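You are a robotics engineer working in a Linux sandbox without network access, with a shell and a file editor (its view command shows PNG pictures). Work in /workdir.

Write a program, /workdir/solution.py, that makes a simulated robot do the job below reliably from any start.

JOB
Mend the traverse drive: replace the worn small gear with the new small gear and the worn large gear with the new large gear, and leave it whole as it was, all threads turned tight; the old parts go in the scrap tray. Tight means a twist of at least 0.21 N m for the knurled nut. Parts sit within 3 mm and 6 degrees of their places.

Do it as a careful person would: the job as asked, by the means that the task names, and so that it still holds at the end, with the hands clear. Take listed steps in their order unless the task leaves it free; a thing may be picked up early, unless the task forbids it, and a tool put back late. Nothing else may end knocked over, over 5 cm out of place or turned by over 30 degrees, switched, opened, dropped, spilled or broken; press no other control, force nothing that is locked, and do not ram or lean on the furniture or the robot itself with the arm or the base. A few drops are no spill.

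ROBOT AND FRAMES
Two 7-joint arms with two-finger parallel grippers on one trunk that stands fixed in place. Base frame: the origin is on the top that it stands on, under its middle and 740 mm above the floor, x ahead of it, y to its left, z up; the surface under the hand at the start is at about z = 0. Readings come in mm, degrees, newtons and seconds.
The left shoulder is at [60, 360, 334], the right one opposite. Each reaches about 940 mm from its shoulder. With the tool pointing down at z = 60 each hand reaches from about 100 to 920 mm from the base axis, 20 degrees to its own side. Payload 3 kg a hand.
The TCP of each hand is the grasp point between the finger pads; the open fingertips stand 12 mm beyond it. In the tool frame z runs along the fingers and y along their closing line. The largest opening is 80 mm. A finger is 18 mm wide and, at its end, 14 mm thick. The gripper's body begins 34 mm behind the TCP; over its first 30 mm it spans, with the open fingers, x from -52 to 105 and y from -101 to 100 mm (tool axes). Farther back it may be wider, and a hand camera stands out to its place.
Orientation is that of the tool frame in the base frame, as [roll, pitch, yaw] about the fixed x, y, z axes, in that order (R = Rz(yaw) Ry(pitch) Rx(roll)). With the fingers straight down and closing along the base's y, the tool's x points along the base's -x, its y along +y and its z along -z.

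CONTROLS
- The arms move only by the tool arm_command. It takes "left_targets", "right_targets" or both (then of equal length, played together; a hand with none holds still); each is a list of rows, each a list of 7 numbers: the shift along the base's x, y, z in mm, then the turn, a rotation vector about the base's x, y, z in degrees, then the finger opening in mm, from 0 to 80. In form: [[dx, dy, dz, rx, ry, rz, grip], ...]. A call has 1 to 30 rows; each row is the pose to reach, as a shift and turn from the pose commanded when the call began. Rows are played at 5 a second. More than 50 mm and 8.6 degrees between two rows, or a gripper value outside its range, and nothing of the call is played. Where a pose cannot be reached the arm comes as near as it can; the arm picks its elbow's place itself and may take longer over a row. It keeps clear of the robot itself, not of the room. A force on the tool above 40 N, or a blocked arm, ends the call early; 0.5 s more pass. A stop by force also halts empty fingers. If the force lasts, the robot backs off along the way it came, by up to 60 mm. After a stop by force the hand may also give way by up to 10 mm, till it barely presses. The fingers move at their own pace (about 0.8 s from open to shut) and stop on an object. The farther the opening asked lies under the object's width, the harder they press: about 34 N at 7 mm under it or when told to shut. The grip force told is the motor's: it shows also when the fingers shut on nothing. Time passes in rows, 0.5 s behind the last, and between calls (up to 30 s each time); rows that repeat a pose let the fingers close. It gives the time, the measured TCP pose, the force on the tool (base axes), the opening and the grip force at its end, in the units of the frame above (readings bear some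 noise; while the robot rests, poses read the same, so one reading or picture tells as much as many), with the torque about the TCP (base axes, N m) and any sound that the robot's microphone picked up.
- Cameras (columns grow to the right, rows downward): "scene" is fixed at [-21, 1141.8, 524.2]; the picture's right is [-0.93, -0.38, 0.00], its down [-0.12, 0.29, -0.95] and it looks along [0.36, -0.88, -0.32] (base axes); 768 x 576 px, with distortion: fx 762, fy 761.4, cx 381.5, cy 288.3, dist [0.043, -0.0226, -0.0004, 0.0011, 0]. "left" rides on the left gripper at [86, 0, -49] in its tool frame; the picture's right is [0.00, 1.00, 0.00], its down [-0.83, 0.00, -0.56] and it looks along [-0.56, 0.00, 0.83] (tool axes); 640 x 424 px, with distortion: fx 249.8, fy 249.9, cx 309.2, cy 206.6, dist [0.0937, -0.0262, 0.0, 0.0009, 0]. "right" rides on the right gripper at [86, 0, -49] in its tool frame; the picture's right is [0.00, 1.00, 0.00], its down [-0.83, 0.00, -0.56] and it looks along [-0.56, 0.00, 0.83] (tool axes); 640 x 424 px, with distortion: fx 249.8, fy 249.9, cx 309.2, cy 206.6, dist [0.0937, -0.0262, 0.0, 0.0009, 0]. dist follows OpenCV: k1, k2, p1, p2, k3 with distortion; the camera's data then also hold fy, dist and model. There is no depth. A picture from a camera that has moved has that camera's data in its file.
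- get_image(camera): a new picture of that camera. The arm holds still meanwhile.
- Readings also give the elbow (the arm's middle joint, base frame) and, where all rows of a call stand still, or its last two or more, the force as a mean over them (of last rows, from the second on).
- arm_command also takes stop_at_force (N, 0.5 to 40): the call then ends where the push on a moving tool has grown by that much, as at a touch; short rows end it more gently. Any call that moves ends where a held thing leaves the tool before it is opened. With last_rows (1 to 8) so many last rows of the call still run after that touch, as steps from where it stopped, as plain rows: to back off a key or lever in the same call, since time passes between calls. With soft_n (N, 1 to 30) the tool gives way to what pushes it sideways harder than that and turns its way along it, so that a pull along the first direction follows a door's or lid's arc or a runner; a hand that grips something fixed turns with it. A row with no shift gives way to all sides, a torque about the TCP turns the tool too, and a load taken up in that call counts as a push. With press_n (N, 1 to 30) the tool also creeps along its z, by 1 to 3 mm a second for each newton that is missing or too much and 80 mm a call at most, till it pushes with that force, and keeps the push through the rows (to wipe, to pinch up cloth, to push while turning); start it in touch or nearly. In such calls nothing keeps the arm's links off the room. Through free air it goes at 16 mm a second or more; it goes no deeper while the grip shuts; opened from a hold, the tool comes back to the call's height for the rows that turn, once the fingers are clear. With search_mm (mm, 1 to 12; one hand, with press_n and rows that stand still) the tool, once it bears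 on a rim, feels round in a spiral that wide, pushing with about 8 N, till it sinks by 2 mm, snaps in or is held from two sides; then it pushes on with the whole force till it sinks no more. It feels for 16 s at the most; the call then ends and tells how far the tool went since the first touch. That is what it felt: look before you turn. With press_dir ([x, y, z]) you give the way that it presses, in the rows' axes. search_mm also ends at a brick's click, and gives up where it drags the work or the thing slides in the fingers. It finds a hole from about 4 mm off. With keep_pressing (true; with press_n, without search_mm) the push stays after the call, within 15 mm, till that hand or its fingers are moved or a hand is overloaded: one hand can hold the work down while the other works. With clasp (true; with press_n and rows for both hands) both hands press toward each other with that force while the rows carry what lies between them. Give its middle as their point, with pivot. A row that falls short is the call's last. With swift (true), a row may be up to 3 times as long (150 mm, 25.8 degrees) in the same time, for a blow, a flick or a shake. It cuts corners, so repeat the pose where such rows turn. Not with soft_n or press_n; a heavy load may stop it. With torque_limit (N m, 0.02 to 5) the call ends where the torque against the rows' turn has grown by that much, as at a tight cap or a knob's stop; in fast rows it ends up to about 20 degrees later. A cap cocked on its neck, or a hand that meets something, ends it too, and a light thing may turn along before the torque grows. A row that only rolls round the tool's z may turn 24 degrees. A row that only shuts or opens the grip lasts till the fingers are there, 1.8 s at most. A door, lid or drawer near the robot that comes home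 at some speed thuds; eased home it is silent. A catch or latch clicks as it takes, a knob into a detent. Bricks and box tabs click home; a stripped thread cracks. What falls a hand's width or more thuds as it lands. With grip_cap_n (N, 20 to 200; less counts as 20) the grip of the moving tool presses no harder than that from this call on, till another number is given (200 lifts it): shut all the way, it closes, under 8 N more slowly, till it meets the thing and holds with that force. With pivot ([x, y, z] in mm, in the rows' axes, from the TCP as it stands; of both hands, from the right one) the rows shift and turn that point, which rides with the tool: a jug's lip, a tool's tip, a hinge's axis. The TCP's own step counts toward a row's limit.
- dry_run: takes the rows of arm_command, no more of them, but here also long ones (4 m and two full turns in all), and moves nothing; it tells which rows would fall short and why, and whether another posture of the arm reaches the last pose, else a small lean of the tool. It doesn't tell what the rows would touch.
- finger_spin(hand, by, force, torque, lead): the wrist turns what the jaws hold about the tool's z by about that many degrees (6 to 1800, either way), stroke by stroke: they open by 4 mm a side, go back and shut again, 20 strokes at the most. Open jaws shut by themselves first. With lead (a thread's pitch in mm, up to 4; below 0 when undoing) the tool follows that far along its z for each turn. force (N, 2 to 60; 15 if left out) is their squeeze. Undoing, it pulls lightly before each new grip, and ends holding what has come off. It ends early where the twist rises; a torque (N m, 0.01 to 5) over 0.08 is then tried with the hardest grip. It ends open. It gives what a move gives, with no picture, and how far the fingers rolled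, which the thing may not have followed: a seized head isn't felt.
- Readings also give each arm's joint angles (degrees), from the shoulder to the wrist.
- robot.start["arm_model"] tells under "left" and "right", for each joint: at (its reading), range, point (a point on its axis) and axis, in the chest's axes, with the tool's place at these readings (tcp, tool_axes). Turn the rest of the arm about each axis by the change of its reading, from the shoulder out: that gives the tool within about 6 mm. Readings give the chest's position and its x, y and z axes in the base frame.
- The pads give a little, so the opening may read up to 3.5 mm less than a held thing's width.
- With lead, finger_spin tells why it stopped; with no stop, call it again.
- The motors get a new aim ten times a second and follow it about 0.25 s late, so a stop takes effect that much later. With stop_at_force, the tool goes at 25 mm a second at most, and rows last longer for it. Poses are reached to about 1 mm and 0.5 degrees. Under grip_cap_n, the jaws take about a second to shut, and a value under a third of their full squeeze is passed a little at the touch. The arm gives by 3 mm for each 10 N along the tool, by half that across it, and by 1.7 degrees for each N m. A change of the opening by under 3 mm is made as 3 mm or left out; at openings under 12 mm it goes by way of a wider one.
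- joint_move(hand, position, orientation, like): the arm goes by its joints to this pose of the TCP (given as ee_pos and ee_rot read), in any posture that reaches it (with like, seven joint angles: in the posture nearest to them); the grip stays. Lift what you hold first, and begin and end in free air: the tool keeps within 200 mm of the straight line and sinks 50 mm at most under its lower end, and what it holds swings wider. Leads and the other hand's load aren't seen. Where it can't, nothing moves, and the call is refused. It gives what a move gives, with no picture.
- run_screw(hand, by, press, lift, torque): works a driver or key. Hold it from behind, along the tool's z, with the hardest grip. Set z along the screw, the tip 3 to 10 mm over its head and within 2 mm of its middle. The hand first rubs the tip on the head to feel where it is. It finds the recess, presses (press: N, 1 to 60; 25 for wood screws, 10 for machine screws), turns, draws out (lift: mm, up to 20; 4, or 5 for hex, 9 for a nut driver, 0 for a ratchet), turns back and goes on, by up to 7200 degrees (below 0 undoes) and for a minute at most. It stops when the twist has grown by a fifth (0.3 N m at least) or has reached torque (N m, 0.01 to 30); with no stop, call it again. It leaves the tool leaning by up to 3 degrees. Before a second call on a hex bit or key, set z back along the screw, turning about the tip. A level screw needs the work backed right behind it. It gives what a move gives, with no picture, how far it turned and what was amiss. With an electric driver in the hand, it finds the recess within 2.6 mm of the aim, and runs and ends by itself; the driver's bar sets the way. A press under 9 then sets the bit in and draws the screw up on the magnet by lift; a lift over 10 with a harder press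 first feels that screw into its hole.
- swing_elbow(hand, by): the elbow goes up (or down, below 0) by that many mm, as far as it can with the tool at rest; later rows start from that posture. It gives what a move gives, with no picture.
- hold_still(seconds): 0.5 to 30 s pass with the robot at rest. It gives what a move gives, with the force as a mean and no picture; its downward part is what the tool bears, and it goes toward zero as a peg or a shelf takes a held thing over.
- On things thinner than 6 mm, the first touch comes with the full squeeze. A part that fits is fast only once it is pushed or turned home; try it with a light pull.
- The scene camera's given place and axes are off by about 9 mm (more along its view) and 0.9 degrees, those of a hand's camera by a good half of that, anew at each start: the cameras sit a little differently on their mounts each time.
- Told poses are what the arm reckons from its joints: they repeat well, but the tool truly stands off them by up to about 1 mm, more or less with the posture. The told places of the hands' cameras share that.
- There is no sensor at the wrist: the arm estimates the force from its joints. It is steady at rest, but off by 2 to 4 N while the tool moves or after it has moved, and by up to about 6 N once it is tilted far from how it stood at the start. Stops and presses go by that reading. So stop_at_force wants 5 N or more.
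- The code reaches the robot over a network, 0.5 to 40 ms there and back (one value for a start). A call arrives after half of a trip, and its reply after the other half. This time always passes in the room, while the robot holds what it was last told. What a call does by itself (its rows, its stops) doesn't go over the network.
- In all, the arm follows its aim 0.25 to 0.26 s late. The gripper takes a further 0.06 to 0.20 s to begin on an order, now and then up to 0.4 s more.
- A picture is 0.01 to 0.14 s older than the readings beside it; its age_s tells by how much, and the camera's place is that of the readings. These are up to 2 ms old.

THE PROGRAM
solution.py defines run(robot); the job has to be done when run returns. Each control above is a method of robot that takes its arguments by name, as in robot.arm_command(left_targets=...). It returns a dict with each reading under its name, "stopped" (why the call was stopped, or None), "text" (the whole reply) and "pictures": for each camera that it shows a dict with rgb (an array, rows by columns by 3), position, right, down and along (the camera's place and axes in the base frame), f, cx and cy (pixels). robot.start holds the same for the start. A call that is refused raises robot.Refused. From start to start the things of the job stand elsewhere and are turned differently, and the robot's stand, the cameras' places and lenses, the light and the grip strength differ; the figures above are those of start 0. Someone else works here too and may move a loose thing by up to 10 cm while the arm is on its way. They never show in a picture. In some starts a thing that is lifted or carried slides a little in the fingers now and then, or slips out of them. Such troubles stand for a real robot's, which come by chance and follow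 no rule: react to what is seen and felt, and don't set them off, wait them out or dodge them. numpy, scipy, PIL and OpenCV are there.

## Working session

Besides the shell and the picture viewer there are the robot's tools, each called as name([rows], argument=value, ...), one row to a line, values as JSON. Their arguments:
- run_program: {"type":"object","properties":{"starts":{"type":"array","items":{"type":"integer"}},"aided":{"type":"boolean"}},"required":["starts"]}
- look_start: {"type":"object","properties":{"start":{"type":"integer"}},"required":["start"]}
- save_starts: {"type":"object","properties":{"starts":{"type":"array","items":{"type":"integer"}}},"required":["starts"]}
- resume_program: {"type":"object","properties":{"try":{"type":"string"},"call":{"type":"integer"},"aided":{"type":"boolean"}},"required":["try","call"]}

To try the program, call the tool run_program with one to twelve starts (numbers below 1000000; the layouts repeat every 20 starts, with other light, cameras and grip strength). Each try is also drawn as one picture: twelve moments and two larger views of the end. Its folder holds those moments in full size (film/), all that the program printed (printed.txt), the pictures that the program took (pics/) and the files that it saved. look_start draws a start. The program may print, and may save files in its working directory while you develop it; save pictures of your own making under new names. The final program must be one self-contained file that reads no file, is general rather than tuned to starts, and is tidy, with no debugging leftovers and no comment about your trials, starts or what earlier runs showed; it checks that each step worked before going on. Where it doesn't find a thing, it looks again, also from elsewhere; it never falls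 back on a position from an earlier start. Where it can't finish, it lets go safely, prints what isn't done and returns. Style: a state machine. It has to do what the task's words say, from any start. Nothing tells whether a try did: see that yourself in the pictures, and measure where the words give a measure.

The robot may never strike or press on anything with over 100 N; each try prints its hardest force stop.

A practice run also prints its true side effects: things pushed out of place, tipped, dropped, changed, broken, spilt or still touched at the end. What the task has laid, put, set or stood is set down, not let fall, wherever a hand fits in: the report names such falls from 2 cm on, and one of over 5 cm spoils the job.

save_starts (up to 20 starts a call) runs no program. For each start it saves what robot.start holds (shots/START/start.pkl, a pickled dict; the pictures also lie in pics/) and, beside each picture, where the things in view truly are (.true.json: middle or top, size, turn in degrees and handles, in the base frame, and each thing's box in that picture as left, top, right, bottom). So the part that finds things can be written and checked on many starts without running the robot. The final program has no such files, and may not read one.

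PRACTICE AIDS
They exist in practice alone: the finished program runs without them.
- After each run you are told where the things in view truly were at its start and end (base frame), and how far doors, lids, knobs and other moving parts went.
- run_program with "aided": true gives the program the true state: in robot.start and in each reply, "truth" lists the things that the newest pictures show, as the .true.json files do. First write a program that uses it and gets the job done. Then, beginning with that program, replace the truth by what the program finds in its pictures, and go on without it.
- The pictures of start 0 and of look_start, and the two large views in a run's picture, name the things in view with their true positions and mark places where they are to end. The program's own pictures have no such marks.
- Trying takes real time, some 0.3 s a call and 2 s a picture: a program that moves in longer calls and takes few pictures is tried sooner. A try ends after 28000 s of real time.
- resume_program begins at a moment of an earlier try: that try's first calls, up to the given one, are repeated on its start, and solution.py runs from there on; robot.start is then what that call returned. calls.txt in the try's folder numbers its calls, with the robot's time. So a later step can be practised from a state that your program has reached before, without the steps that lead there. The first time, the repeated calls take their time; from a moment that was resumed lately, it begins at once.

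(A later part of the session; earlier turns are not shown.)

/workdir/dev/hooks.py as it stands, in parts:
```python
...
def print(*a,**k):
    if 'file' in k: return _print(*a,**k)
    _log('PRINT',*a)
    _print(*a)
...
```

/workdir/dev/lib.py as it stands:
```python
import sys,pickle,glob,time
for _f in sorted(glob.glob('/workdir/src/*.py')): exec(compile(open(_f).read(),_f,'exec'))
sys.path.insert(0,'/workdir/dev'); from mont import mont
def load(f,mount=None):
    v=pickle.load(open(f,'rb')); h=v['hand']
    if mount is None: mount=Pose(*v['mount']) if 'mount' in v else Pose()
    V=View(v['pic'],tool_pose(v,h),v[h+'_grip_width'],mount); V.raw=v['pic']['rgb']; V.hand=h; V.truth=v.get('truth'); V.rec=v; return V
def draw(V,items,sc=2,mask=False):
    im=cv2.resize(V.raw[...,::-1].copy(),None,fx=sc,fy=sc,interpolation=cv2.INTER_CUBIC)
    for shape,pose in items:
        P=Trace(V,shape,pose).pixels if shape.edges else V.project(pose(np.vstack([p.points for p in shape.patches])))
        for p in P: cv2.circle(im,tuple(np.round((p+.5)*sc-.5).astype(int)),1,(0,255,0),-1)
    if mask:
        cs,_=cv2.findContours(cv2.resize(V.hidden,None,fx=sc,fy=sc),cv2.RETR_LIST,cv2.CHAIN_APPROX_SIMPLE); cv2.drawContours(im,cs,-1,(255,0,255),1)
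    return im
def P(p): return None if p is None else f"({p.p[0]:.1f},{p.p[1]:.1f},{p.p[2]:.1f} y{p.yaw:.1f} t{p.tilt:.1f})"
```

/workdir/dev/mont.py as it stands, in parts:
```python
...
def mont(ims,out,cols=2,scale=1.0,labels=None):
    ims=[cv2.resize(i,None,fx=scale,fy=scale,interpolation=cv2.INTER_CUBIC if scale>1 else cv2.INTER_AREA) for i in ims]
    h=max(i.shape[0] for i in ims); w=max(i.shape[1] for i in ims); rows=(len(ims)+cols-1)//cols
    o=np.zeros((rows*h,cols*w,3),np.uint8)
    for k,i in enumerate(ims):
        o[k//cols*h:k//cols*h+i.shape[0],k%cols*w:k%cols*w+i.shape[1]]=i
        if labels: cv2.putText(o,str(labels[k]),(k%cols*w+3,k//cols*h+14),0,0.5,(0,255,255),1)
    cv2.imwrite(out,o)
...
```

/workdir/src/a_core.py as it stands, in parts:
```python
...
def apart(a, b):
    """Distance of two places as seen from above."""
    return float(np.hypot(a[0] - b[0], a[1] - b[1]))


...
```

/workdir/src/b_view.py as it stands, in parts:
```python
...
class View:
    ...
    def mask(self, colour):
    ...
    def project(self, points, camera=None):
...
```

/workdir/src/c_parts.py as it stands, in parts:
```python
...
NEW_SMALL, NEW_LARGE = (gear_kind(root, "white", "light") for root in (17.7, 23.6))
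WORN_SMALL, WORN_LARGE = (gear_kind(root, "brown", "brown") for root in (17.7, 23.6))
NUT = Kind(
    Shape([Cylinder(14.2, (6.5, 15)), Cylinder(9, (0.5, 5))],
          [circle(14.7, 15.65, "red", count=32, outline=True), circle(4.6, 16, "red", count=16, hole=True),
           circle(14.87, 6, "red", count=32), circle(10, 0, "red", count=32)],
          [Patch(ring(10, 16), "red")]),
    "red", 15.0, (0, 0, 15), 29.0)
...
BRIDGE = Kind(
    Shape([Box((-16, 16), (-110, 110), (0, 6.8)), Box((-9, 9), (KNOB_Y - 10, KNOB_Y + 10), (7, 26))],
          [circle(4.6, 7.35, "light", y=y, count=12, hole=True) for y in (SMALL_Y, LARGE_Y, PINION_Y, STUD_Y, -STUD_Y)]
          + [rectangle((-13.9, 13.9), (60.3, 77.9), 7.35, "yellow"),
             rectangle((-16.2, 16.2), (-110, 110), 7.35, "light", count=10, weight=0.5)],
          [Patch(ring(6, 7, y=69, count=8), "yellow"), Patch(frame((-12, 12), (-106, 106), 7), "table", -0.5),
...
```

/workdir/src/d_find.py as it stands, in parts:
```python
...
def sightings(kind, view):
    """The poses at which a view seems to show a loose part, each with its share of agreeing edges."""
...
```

run_program(starts=[0,4,7,9,11,12,14,15,16,17,18,19], aided=true)

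```text
start 0: the program ran to its end; ended at 781 s after 293 calls; force stops 0; side effects: td wheel worn was dropped, not set down; td idler worn was dropped, not set down; picture: runs/022_start0/film.png
truly, at the start (base frame, mm): brass pinion middle [270.0, 116.0, 30.0], turned -90.0 degrees; small gear middle [376.0, 230.0, 12.0], turned 133.0 degrees; large gear middle [364.0, 324.0, 24.0], turned 175.0 degrees; shaft bridge middle [270.0, 70.0, 57.0], turned -90.0 degrees; knurled nut middle [270.0, 164.0, 59.0], turned -90.0 degrees; knurled nut middle [270.0, -24.0, 59.0], turned -90.0 degrees; worn small gear middle [270.0, 82.0, 30.0], turned -90.0 degrees; worn large gear middle [270.0, 35.0, 30.0], turned -90.0 degrees; leaflet middle [619.0, -70.0, 133.0], turned -105.0 degrees; spares board middle [280.0, 330.0, 12.0], turned -103.0 degrees
truly, at the end (base frame, mm):

start 4: the program ran to its end; ended at 691 s after 267 calls; force stops 0; side effects: none; picture: runs/022_start4/film.png
truly, at the start (base frame, mm): brass pinion middle [320.0, 66.0, 30.0], turned -90.0 degrees; small gear middle [249.0, 124.0, 12.0], turned -116.0 degrees; large gear middle [364.0, 432.0, 12.0], turned -37.0 degrees; shaft bridge middle [320.0, 20.0, 57.0], turned -90.0 degrees; knurled nut middle [320.0, 114.0, 59.0], turned -90.0 degrees; knurled nut middle [320.0, -74.0, 59.0], turned -90.0 degrees; worn small gear middle [320.0, 32.0, 30.0], turned -90.0 degrees; worn large gear middle [320.0, -15.0, 30.0], turned -90.0 degrees; scrap tray top [370.0, -320.0, 4.0], turned -90.0 degrees; leaflet middle [690.0, -2.0, 133.0], turned -94.0 degrees; spares board middle [280.0, 355.0, 12.0], turned -92.0 degrees; scrap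 tray middle [370.0, -320.0, 18.0], turned -90.0 degrees
truly, at the end (base frame, mm): brass pinion middle [320.0, 66.0, 30.0], turned -90.0 degrees; small gear middle [159.0, 21.0, 15.0], turned -170.0 degrees; large gear middle [452.0, -110.0, 12.0], turned 110.0 degrees; shaft bridge middle [320.0, 20.0, 57.0], turned -90.0 degrees; knurled nut middle [320.0, 114.0, 67.0], turned 14.0 degrees; worn small gear middle [320.0, 32.0, 30.0], turned -91.0 degrees; worn large gear middle [320.0, -14.0, 30.0], turned -87.0 degrees; scrap tray top [370.0, -320.0, 4.0], turned -90.0 degrees
Held up: no hand reaches the bridge.
Held up: no hand reaches the bridge.
Held up: no hand reaches the bridge.
Held up: no hand reaches the bridge.
Held up: no hand reaches the bridge.
Held up: no hand reaches the worn small gear.
Held up: no hand reaches the worn small gear.
Held up: no hand reaches the worn small gear.
Held up: no hand reaches the worn small gear.
Held up: no hand reaches the worn small gear.
Held up: no hand reaches the worn large gear.
Held up: no hand reaches the worn large gear.
Held up: no hand reaches the worn large gear.
Held up: no hand reaches the worn large gear.
Held up: no hand reaches the worn large gear.

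start 7: the program ran to its end; ended at 700 s after 250 calls; force stops 0; side effects: none; picture: runs/022_start7/film.png
truly, at the start (base frame, mm): brass pinion middle [320.0, 116.0, 30.0], turned -90.0 degrees; small gear middle [238.0, 268.0, 21.0], turned 166.0 degrees; large gear middle [369.0, 294.0, 23.0], turned 1.0 degrees; shaft bridge middle [320.0, 70.0, 57.0], turned -90.0 degrees; knurled nut middle [320.0, 164.0, 59.0], turned -90.0 degrees; knurled nut middle [320.0, -24.0, 59.0], turned -90.0 degrees; worn small gear middle [320.0, 82.0, 30.0], turned -90.0 degrees; worn large gear middle [320.0, 36.0, 30.0], turned -90.0 degrees; scrap tray top [370.0, -270.0, 4.0], turned -90.0 degrees; leaflet middle [603.0, 4.0, 133.0], turned -83.0 degrees; scrap tray middle [370.0, -270.0, 18.0], turned -90.0 degrees
truly, at the end (base frame, mm): 
Held up: no hand reaches the worn small gear.
Held up: no hand reaches the worn small gear.
Held up: no hand reaches the worn small gear.
Held up: no hand reaches the worn small gear.
Held up: no hand reaches the worn small gear.
Held up: no hand reaches the worn large gear.
Held up: no hand reaches the worn large gear.
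Held up: no hand reaches the worn large gear.
Held up: no hand reaches the worn large gear.
Held up: no hand reaches the worn large gear.
Held up: the right arm fell short.

start 9: the program ran to its end; ended at 911 s after 378 calls; force stops 0; side effects: td wheel worn was dropped, not set down; picture: runs/022_start9/film.png
truly, at the start (base frame, mm): brass pinion middle [320.0, 116.0, 30.0], turned -90.0 degrees; large gear middle [405.0, 191.0, 12.0], turned 147.0 degrees; shaft bridge middle [320.0, 70.0, 57.0], turned -90.0 degrees; knurled nut middle [320.0, 164.0, 59.0], turned -90.0 degrees; knurled nut middle [320.0, -24.0, 59.0], turned -90.0 degrees; worn small gear middle [320.0, 82.0, 30.0], turned -90.0 degrees; worn large gear middle [320.0, 35.0, 30.0], turned -90.0 degrees; scrap tray top [370.0, -270.0, 4.0], turned -90.0 degrees; leaflet middle [615.0, 83.0, 133.0], turned -78.0 degrees; spares board middle [261.0, 322.0, 12.0], turned -84.0 degrees; scrap tray middle [370.0, -270.0, 18.0], turned -90.0 degrees
truly, at the end (base frame, mm): brass pinion middle [320.0, 116.0, 30.0], turned -90.0 degrees; small gear middle [325.0, -110.0, 12.0], turned 142.0 degrees; large gear middle [210.0, 19.0, 15.0], turned -48.0 degrees; shaft bridge middle [483.0, -24.0, 13.0], turned -100.0 degrees; knurled nut middle [555.0, -161.0, 8.0], turned -155.0 degrees; knurled nut middle [635.0, -237.0, 14.0], turned -9.0 degrees; worn small gear middle [447.0, -66.0, 12.0], turned 111.0 degrees; worn large gear middle [496.0, 39.0, 20.0], turned -58.0 degrees; scrap tray top [370.0, -270.0, 4.0], turned -90.0 degrees
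Held up: the left arm fell short.
Held up: the new small gear is held aslant and has to be taken anew.

start 11: the program ran to its end; ended at 731 s after 311 calls; force stops 0; side effects: none; picture: runs/022_start11/film.png
truly, at the start (base frame, mm): small gear middle [220.0, 345.0, 24.0], turned -114.0 degrees; large gear middle [421.0, 210.0, 12.0], turned 81.0 degrees; shaft bridge middle [270.0, 20.0, 57.0], turned -90.0 degrees; knurled nut middle [270.0, 114.0, 59.0], turned -90.0 degrees; knurled nut middle [270.0, -74.0, 59.0], turned -90.0 degrees; worn small gear middle [270.0, 32.0, 30.0], turned -90.0 degrees; worn large gear middle [270.0, -14.0, 30.0], turned -90.0 degrees; scrap tray top [320.0, -320.0, 4.0], turned -90.0 degrees; leaflet middle [597.0, -126.0, 133.0], turned -73.0 degrees; scrap tray middle [320.0, -320.0, 18.0], turned -90.0 degrees; spares board middle [234.0, 334.0, 12.0], turned -73.0 degrees
truly, at the end (base frame, mm): small gear middle [392.0, -215.0, 12.0], turned -19.0 degrees; large gear middle [397.0, 16.0, 12.0], turned -127.0 degrees; shaft bridge middle [270.0, 20.0, 57.0], turned -90.0 degrees; knurled nut middle [465.0, -73.0, 8.0], turned 136.0 degrees; knurled nut middle [270.0, -74.0, 67.0], turned 0.0 degrees; worn small gear middle [270.0, 32.0, 30.0], turned -93.0 degrees; worn large gear middle [270.0, -15.0, 30.0], turned -86.0 degrees; scrap tray top [320.0, -320.0, 4.0], turned -90.0 degrees
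Held up: no hand reaches the bridge.
Held up: no hand reaches the bridge.
Held up: no hand reaches the bridge.
Held up: no hand reaches the bridge.
Held up: no hand reaches the bridge.
Held up: no hand reaches the worn small gear.
Held up: no hand reaches the worn small gear.
Held up: no hand reaches the worn small gear.
Held up: no hand reaches the worn small gear.
Held up: no hand reaches the worn small gear.
Held up: no hand reaches the worn large gear.
Held up: no hand reaches the worn large gear.
Held up: no hand reaches the worn large gear.
Held up: no hand reaches the worn large gear.
Held up: no hand reaches the worn large gear.
Held up: the new small gear is held aslant and has to be taken anew.

start 12: the program ran to its end; ended at 687 s after 265 calls; force stops 0; side effects: none; picture: runs/022_start12/film.png
truly, at the start (base frame, mm): brass pinion middle [270.0, 116.0, 30.0], turned -90.0 degrees; small gear middle [355.0, 77.0, 12.0], turned 88.0 degrees; large gear middle [236.0, 302.0, 24.0], turned -77.0 degrees; shaft bridge middle [270.0, 70.0, 57.0], turned -90.0 degrees; knurled nut middle [270.0, 164.0, 59.0], turned -90.0 degrees; knurled nut middle [270.0, -24.0, 59.0], turned -90.0 degrees; worn small gear middle [270.0, 82.0, 30.0], turned -90.0 degrees; worn large gear middle [270.0, 36.0, 30.0], turned -90.0 degrees; scrap tray top [320.0, -270.0, 4.0], turned -90.0 degrees; leaflet middle [676.0, 165.0, 133.0], turned -89.0 degrees; spares board middle [321.0, 309.0, 12.0], turned -95.0 degrees; scrap tray middle [320.0, -270.0, 18.0], turned -90.0 degrees
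truly, at the end (base frame, mm): brass pinion middle [270.0, 116.0, 30.0], turned -90.0 degrees; small gear middle [528.0, -344.0, 15.0], turned -62.0 degrees; large gear middle [224.0, 301.0, 21.0], turned -75.0 degrees; shaft bridge middle [270.0, 70.0, 57.0], turned -90.0 degrees; knurled nut middle [371.0, -113.0, 8.0], turned -174.0 degrees; knurled nut middle [270.0, -24.0, 67.0], turned -67.0 degrees; worn small gear middle [270.0, 82.0, 30.0], turned -90.0 degrees; worn large gear middle [270.0, 36.0, 30.0], turned -90.0 degrees; scrap tray top [320.0, -270.0, 4.0], turned -90.0 degrees; dished disc middle [320.0, -997.0, 25.0], turned -90.0 degrees
Held up: no hand reaches the bridge.
Held up: no hand reaches the bridge.
Held up: no hand reaches the bridge.
Held up: no hand reaches the bridge.
Held up: no hand reaches the bridge.
Held up: no hand reaches the worn small gear.
Held up: no hand reaches the worn small gear.
Held up: no hand reaches the worn small gear.
Held up: no hand reaches the worn small gear.
Held up: no hand reaches the worn small gear.
Held up: no hand reaches the worn large gear.
Held up: no hand reaches the worn large gear.
Held up: no hand reaches the worn large gear.
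Held up: no hand reaches the worn large gear.
Held up: no hand reaches the worn large gear.
Held up: the new large gear slipped out of the fingers.

start 14: the program ran to its end; ended at 849 s after 348 calls; force stops 0; side effects: td idler worn was dropped, not set down; td wheel worn was dropped, not set down; picture: runs/022_start14/film.png
truly, at the start (base frame, mm): brass pinion middle [320.0, 66.0, 30.0], turned -90.0 degrees; small gear middle [477.0, 194.0, 12.0], turned 111.0 degrees; large gear middle [378.0, 184.0, 12.0], turned 40.0 degrees; shaft bridge middle [320.0, 20.0, 57.0], turned -90.0 degrees; knurled nut middle [320.0, 114.0, 59.0], turned -90.0 degrees; knurled nut middle [320.0, -74.0, 59.0], turned -90.0 degrees; worn small gear middle [320.0, 32.0, 30.0], turned -90.0 degrees; worn large gear middle [320.0, -15.0, 30.0], turned -90.0 degrees; scrap tray top [370.0, -320.0, 4.0], turned -90.0 degrees; spares board middle [370.0, 300.0, 12.0], turned -90.0 degrees; leaflet middle [624.0, 25.0, 133.0], turned -91.0 degrees; scrap tray middle [370.0, -320.0, 18.0], turned -90.0 degrees
truly, at the end (base frame, mm): brass pinion middle [320.0, 66.0, 30.0], turned -89.0 degrees; small gear middle [406.0, -191.0, 22.0], turned 179.0 degrees; large gear middle [278.0, 184.0, 15.0], turned 124.0 degrees; shaft bridge middle [518.0, -295.0, 13.0], turned 72.0 degrees; knurled nut middle [486.0, 17.0, 8.0], turned 33.0 degrees; knurled nut middle [169.0, -37.0, 8.0], turned -94.0 degrees; worn small gear middle [414.0, 135.0, 12.0], turned -29.0 degrees; worn large gear middle [165.0, -87.0, 12.0], turned -159.0 degrees; scrap tray top [368.0, -320.0, 4.0], turned -91.0 degrees

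start 15: the program ran to its end; ended at 689 s after 291 calls; force stops 0; side effects: none; picture: runs/022_start15/film.png
truly, at the start (base frame, mm): brass pinion middle [270.0, 66.0, 30.0], turned -90.0 degrees; small gear middle [256.0, 316.0, 24.0], turned 121.0 degrees; large gear middle [178.0, 121.0, 12.0], turned 42.0 degrees; shaft bridge middle [270.0, 20.0, 57.0], turned -90.0 degrees; knurled nut middle [270.0, 114.0, 59.0], turned -90.0 degrees; knurled nut middle [270.0, -74.0, 59.0], turned -90.0 degrees; worn small gear middle [270.0, 32.0, 30.0], turned -90.0 degrees; worn large gear middle [270.0, -15.0, 30.0], turned -90.0 degrees; leaflet middle [662.0, 71.0, 133.0], turned -92.0 degrees; scrap tray middle [320.0, -320.0, 18.0], turned -90.0 degrees; spares board middle [304.0, 287.0, 12.0], turned -69.0 degrees
truly, at the end (base frame, mm): brass pinion middle [270.0, 66.0, 30.0], turned -90.0 degrees; large gear middle [440.0, -191.0, 28.0], turned -180.0 degrees; shaft bridge middle [270.0, 20.0, 57.0], turned -90.0 degrees; knurled nut middle [270.0, 114.0, 67.0], turned 25.0 degrees; knurled nut middle [270.0, -74.0, 67.0], turned -1.0 degrees; worn small gear middle [270.0, 32.0, 30.0], turned -90.0 degrees; worn large gear middle [270.0, -15.0, 30.0], turned -90.0 degrees; scrap tray top [320.0, -320.0, 4.0], turned -90.0 degrees
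Held up: no hand reaches the bridge.
Held up: no hand reaches the bridge.
Held up: no hand reaches the bridge.
Held up: no hand reaches the bridge.
Held up: no hand reaches the bridge.
Held up: no hand reaches the worn small gear.
Held up: no hand reaches the worn small gear.
Held up: no hand reaches the worn small gear.
Held up: no hand reaches the worn small gear.
Held up: no hand reaches the worn small gear.
Held up: no hand reaches the worn large gear.
Held up: no hand reaches the worn large gear.
Held up: no hand reaches the worn large gear.
Held up: no hand reaches the worn large gear.
Held up: no hand reaches the worn large gear.
Held up: the new small gear is held aslant and has to be taken anew.

start 16: the program ran to its end; ended at 732 s after 265 calls; force stops 0; side effects: none; picture: runs/022_start16/film.png
truly, at the start (base frame, mm): small gear middle [460.0, 116.0, 12.0], turned -146.0 degrees; large gear middle [397.0, 454.0, 18.0], turned -105.0 degrees; shaft bridge middle [320.0, 70.0, 57.0], turned -90.0 degrees; knurled nut middle [320.0, 164.0, 59.0], turned -90.0 degrees; knurled nut middle [320.0, -24.0, 59.0], turned -90.0 degrees; worn small gear middle [320.0, 82.0, 30.0], turned -90.0 degrees; worn large gear middle [320.0, 35.0, 30.0], turned -90.0 degrees; scrap tray top [370.0, -270.0, 4.0], turned -90.0 degrees; leaflet middle [667.0, 31.0, 133.0], turned -70.0 degrees; spares board middle [405.0, 380.0, 12.0], turned -82.0 degrees; scrap tray middle [370.0, -270.0, 18.0], turned -90.0 degrees
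truly, at the end (base frame, mm): small gear middle [459.0, 236.0, 15.0], turned -147.0 degrees; large gear middle [394.0, 461.0, 12.0], turned -106.0 degrees; shaft bridge middle [319.0, 70.0, 57.0], turned -90.0 degrees; knurled nut middle [486.0, -103.0, 13.0], turned -172.0 degrees; knurled nut middle [543.0, 68.0, 17.0], turned 6.0 degrees; worn large gear middle [320.0, 35.0, 30.0], turned -90.0 degrees; scrap tray top [370.0, -270.0, 4.0], turned -90.0 degrees
Held up: no hand reaches the worn small gear.
Held up: no hand reaches the worn small gear.
Held up: no hand reaches the worn small gear.
Held up: no hand reaches the worn small gear.
Held up: no hand reaches the worn small gear.
Held up: no hand reaches the worn large gear.
Held up: no hand reaches the worn large gear.
Held up: no hand reaches the worn large gear.
Held up: no hand reaches the worn large gear.
Held up: no hand reaches the worn large gear.
Held up: the new small gear is no longer where it was.

start 17: the program ran to its end; ended at 658 s after 263 calls; force stops 0; side effects: none; picture: runs/022_start17/film.png
truly, at the start (base frame, mm): brass pinion middle [270.0, -34.0, 30.0], turned -90.0 degrees; shaft bridge middle [270.0, -80.0, 57.0], turned -90.0 degrees; knurled nut middle [270.0, 14.0, 59.0], turned -90.0 degrees; knurled nut middle [270.0, -174.0, 59.0], turned -90.0 degrees; worn small gear middle [270.0, -68.0, 30.0], turned -90.0 degrees; worn large gear middle [270.0, -114.0, 30.0], turned -90.0 degrees; scrap tray top [320.0, -420.0, 4.0], turned -90.0 degrees; leaflet middle [640.0, 37.0, 133.0], turned -83.0 degrees; scrap tray middle [320.0, -420.0, 18.0], turned -90.0 degrees; spares board middle [320.0, 200.0, 12.0], turned -90.0 degrees
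truly, at the end (base frame, mm): brass pinion middle [270.0, -34.0, 30.0], turned -90.0 degrees; large gear middle [335.0, -55.0, 21.0], turned 8.0 degrees; shaft bridge middle [270.0, -80.0, 57.0], turned -90.0 degrees; knurled nut middle [270.0, 14.0, 67.0], turned 34.0 degrees; knurled nut middle [420.0, -5.0, 8.0], turned -14.0 degrees; worn small gear middle [270.0, -68.0, 30.0], turned -90.0 degrees; worn large gear middle [270.0, -115.0, 30.0], turned -89.0 degrees; scrap tray top [320.0, -420.0, 4.0], turned -90.0 degrees; scrap tray middle [320.0, -420.0, 18.0], turned -90.0 degrees
Held up: no hand reaches the bridge.
Held up: no hand reaches the bridge.
Held up: no hand reaches the bridge.
Held up: no hand reaches the bridge.
Held up: no hand reaches the bridge.
Held up: no hand reaches the worn small gear.
Held up: no hand reaches the worn small gear.
Held up: no hand reaches the worn small gear.
Held up: no hand reaches the worn small gear.
Held up: no hand reaches the worn small gear.
Held up: no hand reaches the worn large gear.
Held up: no hand reaches the worn large gear.
Held up: no hand reaches the worn large gear.
Held up: no hand reaches the worn large gear.
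Held up: no hand reaches the worn large gear.

start 18: the program ran to its end; ended at 715 s after 274 calls; force stops 0; side effects: none; picture: runs/022_start18/film.png
truly, at the start (base frame, mm): small gear middle [420.0, 388.0, 24.0], turned -157.0 degrees; large gear middle [229.0, 299.0, 12.0], turned 72.0 degrees; shaft bridge middle [320.0, 70.0, 57.0], turned -90.0 degrees; knurled nut middle [320.0, 164.0, 59.0], turned -90.0 degrees; knurled nut middle [320.0, -24.0, 59.0], turned -90.0 degrees; worn small gear middle [320.0, 82.0, 30.0], turned -90.0 degrees; worn large gear middle [320.0, 36.0, 30.0], turned -90.0 degrees; scrap tray top [370.0, -270.0, 4.0], turned -90.0 degrees; leaflet middle [661.0, 40.0, 133.0], turned -69.0 degrees; spares board middle [396.0, 366.0, 12.0], turned -110.0 degrees
truly, at the end (base frame, mm): 
Held up: no hand reaches the worn small gear.
Held up: no hand reaches the worn small gear.
Held up: no hand reaches the worn small gear.
Held up: no hand reaches the worn small gear.
Held up: no hand reaches the worn small gear.
Held up: no hand reaches the worn large gear.
Held up: no hand reaches the worn large gear.
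Held up: no hand reaches the worn large gear.
Held up: no hand reaches the worn large gear.
Held up: no hand reaches the worn large gear.
Held up: the new large gear is held aslant and has to be taken anew.

start 19: the program ran to its end; ended at 629 s after 211 calls; force stops 0; side effects: none; picture: runs/022_start19/film.png
truly, at the start (base frame, mm): brass pinion middle [320.0, 16.0, 30.0], turned -90.0 degrees; small gear middle [248.0, 86.0, 12.0], turned -125.0 degrees; large gear middle [347.0, 333.0, 24.0], turned -71.0 degrees; shaft bridge middle [320.0, -30.0, 57.0], turned -90.0 degrees; knurled nut middle [320.0, 64.0, 59.0], turned -90.0 degrees; knurled nut middle [320.0, -124.0, 59.0], turned -90.0 degrees; worn small gear middle [320.0, -18.0, 30.0], turned -90.0 degrees; worn large gear middle [320.0, -65.0, 30.0], turned -90.0 degrees; scrap tray middle [370.0, -370.0, 18.0], turned -90.0 degrees; leaflet middle [694.0, -101.0, 133.0], turned -89.0 degrees; spares board middle [331.0, 298.0, 12.0], turned -89.0 degrees
truly, at the end (base frame, mm): brass pinion middle [320.0, 16.0, 30.0], turned -90.0 degrees; small gear middle [235.0, -50.0, 12.0], turned 8.0 degrees; large gear middle [185.0, -308.0, 15.0], turned -124.0 degrees; shaft bridge middle [320.0, -30.0, 57.0], turned -90.0 degrees; knurled nut middle [588.0, -85.0, 13.0], turned 9.0 degrees; knurled nut middle [320.0, -124.0, 67.0], turned 1.0 degrees; worn small gear middle [320.0, -18.0, 30.0], turned -91.0 degrees; worn large gear middle [320.0, -65.0, 30.0], turned -90.0 degrees; scrap tray top [370.0, -370.0, 4.0], turned -90.0 degrees
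Held up: no hand reaches the bridge.
Held up: no hand reaches the bridge.
Held up: no hand reaches the bridge.
Held up: no hand reaches the bridge.
Held up: no hand reaches the bridge.
Held up: no hand reaches the worn small gear.
Held up: no hand reaches the worn small gear.
Held up: no hand reaches the worn small gear.
Held up: no hand reaches the worn small gear.
Held up: no hand reaches the worn small gear.
Held up: no hand reaches the worn large gear.
Held up: no hand reaches the worn large gear.
Held up: no hand reaches the worn large gear.
Held up: no hand reaches the worn large gear.
Held up: no hand reaches the worn large gear.
```

```bash
cd /workdir/runs && for d in 022_*; do echo $d; grep -E "DROP|LABFAIL" $d/log.txt | cut -d']' -f2- | grep -v "lab$" | cut -c1-130; done
```

```text
022_start0
 DROP nut at the far end tilt 100 over False -> [683.0, 280.0, 8.0] 180 [30.0, 29.0, 16.0] moved 144
 DROP nut at the pinion's end tilt 90 over False -> [362.0, -79.0, 8.0] 0 [30.0, 29.0, 16.0] moved 26
 LABFAIL bridge min() iterable argument is empty
 LABFAIL worn small gear min() iterable argument is empty
 LABFAIL worn large gear no hand reaches drop
 LABFAIL new small gear min() iterable argument is empty
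 LABFAIL new large gear min() iterable argument is empty
022_start11
 LABFAIL nut at the far end no hand reaches drop
 DROP nut at the pinion's end tilt 70 over False -> [465.0, -73.0, 8.0] 0 [30.0, 29.0, 16.0] moved 112
 DROP new small gear tilt 70 over False -> [392.0, -215.0, 12.0] 0 [43.0, 43.0, 24.0] moved 36
 DROP new large gear tilt 0 over True -> [397.0, 16.0, 12.0] 0 [56.0, 55.0, 24.0] moved 108
022_start12
 LABFAIL nut at the far end no hand reaches drop
 DROP nut at the pinion's end tilt 50 over False -> [371.0, -113.0, 8.0] 0 [30.0, 29.0, 16.0] moved 30
 DROP new small gear tilt 100 over False -> [528.0, -344.0, 15.0] 132 [43.0, 43.0, 24.0] moved 80
 LABFAIL new large gear the new large gear slipped out of the fingers
022_start14
 DROP nut at the far end tilt 90 over False -> [176.0, -49.0, 8.0] 0 [30.0, 29.0, 16.0] moved 39
 DROP nut at the pinion's end tilt 50 over False -> [486.0, 17.0, 8.0] 0 [30.0, 29.0, 16.0] moved 30
 DROP bridge tilt 100 over False -> [518.0, -295.0, 13.0] 0 [220.0, 32.0, 26.0] moved 22
 DROP worn small gear tilt 0 over True -> [414.0, 135.0, 12.0] 0 [43.0, 43.0, 24.0] moved 86
 DROP worn large gear tilt 70 over True -> [165.0, -87.0, 12.0] 0 [56.0, 55.0, 24.0] moved 160
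 DROP new small gear tilt 90 over False -> [406.0, -191.0, 22.0] 90 [43.0, 43.0, 24.0] moved 19
 LABFAIL new large gear no hand reaches drop
022_start15
 LABFAIL nut at the far end no hand reaches drop
 LABFAIL nut at the pinion's end no hand reaches drop
 DROP new small gear tilt 70 over False -> [440.0, -91.0, 12.0] 0 [43.0, 43.0, 24.0] moved 12
 DROP new large gear tilt 90 over False -> [440.0, -191.0, 28.0] 90 [56.0, 55.0, 24.0] moved 12
022_start16
 DROP nut at the far end tilt 70 over False -> [543.0, 68.0, 17.0] 129 [30.0, 29.0, 16.0] moved 150
 DROP nut at the pinion's end tilt 50 over False -> [486.0, -103.0, 13.0] 53 [30.0, 29.0, 16.0] moved 35
 LABFAIL bridge the bridge slipped out of the fingers
 LABFAIL new small gear no hand reaches drop
 LABFAIL new large gear no hand reaches drop
022_start17
 DROP nut at the far end tilt 50 over False -> [420.0, -5.0, 8.0] 0 [30.0, 29.0, 16.0] moved 26
 LABFAIL nut at the pinion's end no hand reaches drop
 DROP new small gear tilt 70 over True -> [93.0, -170.0, 15.0] 132 [43.0, 43.0, 24.0] moved 204
 DROP new large gear tilt 0 over True -> [335.0, -55.0, 21.0] 20 [56.0, 55.0, 24.0] moved 32
022_start18
 DROP nut at the far end tilt 90 over False -> [437.0, -48.0, 8.0] 0 [30.0, 29.0, 16.0] moved 32
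 LABFAIL nut at the pinion's end min() iterable argument is empty
 LABFAIL bridge no hand reaches drop
 LABFAIL new small gear no hand reaches drop
 LABFAIL new large gear min() iterable argument is empty
022_start19
 LABFAIL nut at the far end no hand reaches drop
 LABFAIL nut at the pinion's end the right arm fell short
 LABFAIL new small gear the new small gear slipped out of the fingers
 DROP new large gear tilt 90 over True -> [185.0, -308.0, 15.0] 143 [56.0, 55.0, 24.0] moved 236
022_start4
 DROP nut at the far end tilt 100 over False -> [320.0, 114.0, 59.0] 0 [30.0, 29.0, 16.0] moved 132
 LABFAIL nut at the pinion's end no hand reaches drop
 DROP new small gear tilt 100 over False -> [159.0, 21.0, 15.0] 132 [43.0, 43.0, 24.0] moved 64
 DROP new large gear tilt 0 over True -> [452.0, -110.0, 12.0] 0 [56.0, 55.0, 24.0] moved 137
022_start7
 DROP nut at the far end tilt 90 over False -> [475.0, -158.0, 14.0] 90 [30.0, 29.0, 16.0] moved 68
 LABFAIL nut at the pinion's end min() iterable argument is empty
 LABFAIL bridge no hand reaches drop
 LABFAIL new small gear no hand reaches drop
 LABFAIL new large gear no hand reaches drop
022_start9
 DROP nut at the far end tilt 90 over False -> [635.0, -237.0, 14.0] 90 [30.0, 29.0, 16.0] moved 235
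 DROP nut at the pinion's end tilt 100 over False -> [635.0, -237.0, 14.0] 90 [30.0, 29.0, 16.0] moved 75
 DROP bridge tilt 50 over False -> [483.0, -24.0, 13.0] 0 [220.0, 32.0, 26.0] moved 50
 DROP worn small gear tilt 0 over True -> [447.0, -66.0, 12.0] 180 [43.0, 43.0, 24.0] moved 146
 DROP worn large gear tilt 0 over True -> [496.0, 39.0, 20.0] 0 [56.0, 55.0, 24.0] moved 175
 DROP new small gear tilt 70 over False -> [325.0, -110.0, 12.0] 0 [43.0, 43.0, 24.0] moved 11
 DROP new large gear tilt 90 over False -> [210.0, 19.0, 15.0] 143 [56.0, 55.0, 24.0] moved 37
```

```bash
cd /workdir && cat > dev/cases.py <<'E'
import re,ast
def cases(run):
    out=[]
    for d in sorted(glob.glob(f'/workdir/runs/{run}_*')):
        drop=None
        for l in open(d+'/log.txt'):
            m=re.search(r'DROP (.*) tilt .* -> (\[.*?\]) (\d+) (\[.*?\])',l)
            if m: drop=(m[1],np.array(ast.literal_eval(m[2])),int(m[3]))
            m=re.search(r'VIEWS (.*) (\d+) (\[.*\])',l)
            if m and drop and drop[0]==m[1]: out.append((d,*drop,int(m[2]),ast.literal_eval(m[3])))
    return out
KINDS={'nut':NUT,'bridge':BRIDGE,'worn small':WORN_SMALL,'worn large':WORN_LARGE,'new small':NEW_SMALL,'new large':NEW_LARGE}
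def kind_of(n): return next(k for s,k in KINDS.items() if n.startswith(s))
def crop(V,p,r=60,sc=1.3,im=None):
    c=V.project(p); im=V.raw[...,::-1] if im is None else im
    return cv2.warpAffine(im,np.array([[sc,0,r*sc-c[0]*sc],[0,sc,r*sc-c[1]*sc]]),(int(2*r*sc),)*2,flags=cv2.INTER_CUBIC)
E
cat > /tmp/a.py <<'E'
exec(open('/workdir/dev/lib.py').read()); exec(open('/workdir/dev/cases.py').read())
ims=[];lab=[]
for d,n,p,t,first,vs in cases('022'):
    if t<30: continue
    for k in vs: ims.append(crop(load(f'{d}/v{k:03d}.pkl'),p)); lab.append(f'{d[-2:]} {t}')
mont(ims,'/tmp/m.png',8,1,lab)
E
python /tmp/a.py
```

```text
(no output)
```

View /tmp/m.png

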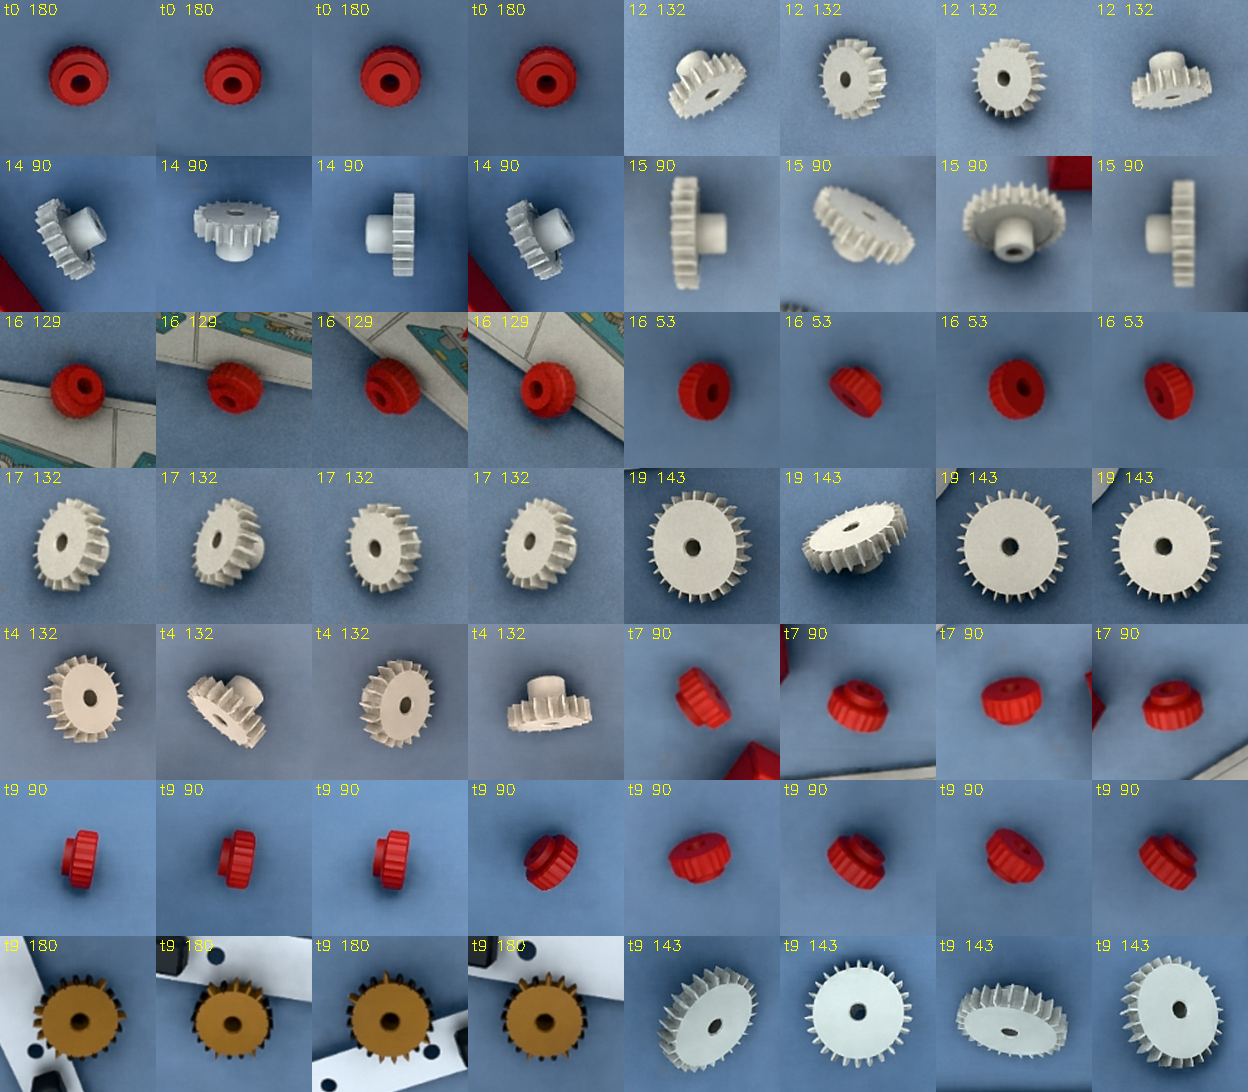

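```bash
cd /workdir && cat > /tmp/a.py <<'E'
exec(open('/workdir/dev/lib.py').read()); exec(open('/workdir/dev/cases.py').read())
ims=[];lab=[]
for d,n,p,t,first,vs in cases('022'):
    K=kind_of(n); out=[]
    for k in [first]+vs:
        V=load(f'{d}/v{k:03d}.pkl')
        s=[(q,su) for q,su in sightings(K,V) if apart(q.p,p)<30]
        ray=(p-V.camera.p); ray/=np.linalg.norm(ray)
        out.append(f"{s[0][1]:.2f} z{s[0][0].p[2]:.0f} t{s[0][0].tilt:.0f} a{np.degrees(np.arccos(-ray[2])):.0f}" if s else '-')
        if t>30 and k in vs[:2]: ims.append(crop(V,p,im=np.dstack([V.mask(K.colour)*255]*3).astype(np.uint8))); lab.append(f'{d[-2:]} {t}')
    print(d[-2:],n[:10],t,*out,sep=' | ')
mont(ims,'/tmp/m.png',10,0.7,lab)
E
python /tmp/a.py
```

```text
t0 | nut at the | 180 | 1.00 z-5 t11 a22 | 0.85 z-4 t11 a23 | 0.78 z-4 t12 a26 | 1.00 z-4 t13 a20 | 0.98 z-5 t11 a20
t0 | nut at the | 0 | 0.96 z-4 t2 a19 | 0.92 z-1 t1 a17 | 0.98 z-1 t0 a26 | 0.92 z-1 t1 a21 | 1.00 z-0 t1 a35
11 | nut at the | 0 | 0.85 z-1 t1 a10 | 0.84 z3 t12 a9 | 0.92 z-0 t2 a27 | 0.84 z3 t0 a5 | 0.82 z3 t1 a7
11 | new small  | 0 | - | 0.98 z-0 t0 a25 | 0.98 z0 t1 a28 | 0.99 z0 t0 a28 | 0.96 z-0 t0 a24
11 | new large  | 0 | 0.99 z5 t1 a16 | 0.98 z1 t1 a23 | 0.93 z1 t1 a27 | 0.95 z1 t1 a24 | 0.96 z1 t1 a28
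12 | nut at the | 0 | 0.96 z-3 t2 a20 | 0.96 z-1 t0 a24 | 1.00 z-2 t0 a19 | 1.00 z-1 t1 a26 | 1.00 z-1 t1 a34
12 | new small  | 132 | 0.64 z14 t18 a36 | 0.43 z12 t27 a22 | 0.36 z10 t22 a24 | 0.42 z11 t32 a35 | 0.45 z11 t32 a24
14 | nut at the | 0 | 0.94 z-6 t3 a28 | 0.88 z-2 t1 a18 | 0.87 z-1 t1 a18 | 0.96 z-1 t0 a21 | 0.96 z-1 t1 a27
14 | nut at the | 0 | 1.00 z-5 t9 a20 | 1.00 z-1 t0 a26 | 0.94 z-0 t4 a21 | 0.96 z-2 t1 a18 | 1.00 z-1 t1 a20
14 | bridge | 0 | 1.00 z0 t1 a21 | 1.00 z0 t1 a23 | 1.00 z0 t1 a25 | 1.00 z1 t0 a23 | 1.00 z0 t1 a27
14 | worn small | 0 | 0.99 z13 t3 a37 | 0.95 z1 t1 a27 | 0.96 z-1 t0 a26 | 0.94 z-0 t0 a22 | 0.95 z0 t0 a23
14 | worn large | 0 | 0.96 z3 t1 a29 | 1.00 z0 t1 a2 | 0.93 z-0 t0 a32 | 1.00 z0 t1 a17 | 1.00 z1 t0 a16
14 | new small  | 90 | - | 0.46 z7 t38 a23 | 0.38 z11 t13 a24 | 0.37 z9 t17 a23 | 0.53 z1 t36 a25
15 | new small  | 0 | 0.90 z7 t1 a23 | 0.92 z1 t1 a22 | 0.98 z1 t1 a28 | 0.93 z1 t1 a22 | 0.94 z2 t1 a34
15 | new large  | 90 | 0.33 z9 t17 a24 | - | 0.37 z13 t26 a24 | 0.33 z11 t11 a34 | -
16 | nut at the | 129 | 0.77 z6 t7 a7 | 0.77 z8 t28 a28 | 0.61 z5 t13 a8 | 0.57 z6 t16 a19 | 0.65 z5 t37 a31
16 | nut at the | 53 | 0.51 z11 t29 a22 | 0.56 z-2 t8 a23 | 0.56 z6 t23 a27 | 1.00 z7 t53 a21 | 0.61 z4 t30 a25
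17 | nut at the | 0 | 1.00 z-3 t3 a21 | 0.96 z-1 t1 a21 | 1.00 z-1 t0 a22 | 0.98 z-0 t1 a26 | 0.96 z-0 t0 a24
17 | new small  | 132 | 0.49 z8 t28 a31 | 0.41 z9 t13 a12 | 0.40 z5 t24 a19 | 0.41 z12 t19 a18 | 0.39 z10 t14 a13
17 | new large  | 20 | 0.99 z13 t19 a22 | 0.94 z10 t19 a27 | 0.99 z10 t19 a25 | 0.92 z10 t19 a29 | 0.93 z9 t18 a29
18 | nut at the | 0 | 0.90 z-4 t2 a20 | 0.88 z-1 t1 a27 | 0.90 z-1 t1 a26 | 1.00 z-1 t1 a21 | 0.96 z-1 t1 a28
19 | new large  | 143 | 0.41 z3 t27 a35 | 0.51 z13 t23 a20 | 0.44 z9 t39 a34 | 0.77 z15 t32 a32 | 0.76 z13 t33 a33
t4 | nut at the | 0 | 0.81 z51 t4 a11 | 0.84 z51 t2 a26 | 0.82 z51 t1 a21 | 0.86 z50 t2 a22 | 0.78 z51 t3 a22
t4 | new small  | 132 | 0.51 z12 t18 a16 | 0.43 z10 t26 a26 | 0.45 z7 t22 a27 | 0.43 z11 t27 a26 | 0.47 z7 t28 a29
t4 | new large  | 0 | 0.88 z13 t1 a43 | 0.90 z1 t1 a26 | 0.88 z2 t1 a22 | 0.87 z2 t0 a24 | 0.92 z1 t1 a25
t7 | nut at the | 90 | 0.40 z12 t32 a21 | 0.39 z7 t17 a20 | 0.55 z5 t29 a26 | 0.42 z6 t30 a28 | 0.58 z4 t28 a27
t9 | nut at the | 90 | 0.77 z5 t22 a39 | 0.24 z16 t19 a30 | 0.22 z2 t5 a9 | 0.20 z14 t14 a29 | 0.45 z14 t25 a25
t9 | nut at the | 90 | - | 0.49 z8 t27 a24 | 0.47 z6 t25 a23 | 0.44 z8 t29 a25 | 0.37 z6 t16 a20
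t9 | bridge | 0 | 1.00 z0 t2 a15 | 1.00 z0 t1 a24 | 1.00 z0 t1 a22 | 0.99 z0 t1 a21 | 1.00 z0 t1 a21
t9 | worn small | 180 | 0.52 z11 t20 a36 | 0.61 z9 t16 a19 | 0.50 z14 t17 a26 | 0.61 z9 t14 a17 | 0.59 z9 t16 a19
t9 | worn large | 0 | 0.93 z11 t1 a41 | 1.00 z8 t1 a25 | 0.99 z8 t1 a20 | 1.00 z8 t0 a25 | 0.97 z8 t1 a19
t9 | new small  | 0 | - | 0.91 z-1 t0 a22 | 0.94 z-1 t1 a26 | 0.95 z-1 t0 a23 | 0.98 z-0 t1 a26
t9 | new large  | 143 | 0.44 z10 t13 a11 | 0.34 z13 t17 a21 | 0.77 z15 t29 a29 | 0.39 z11 t34 a23 | 0.42 z8 t25 a28
```

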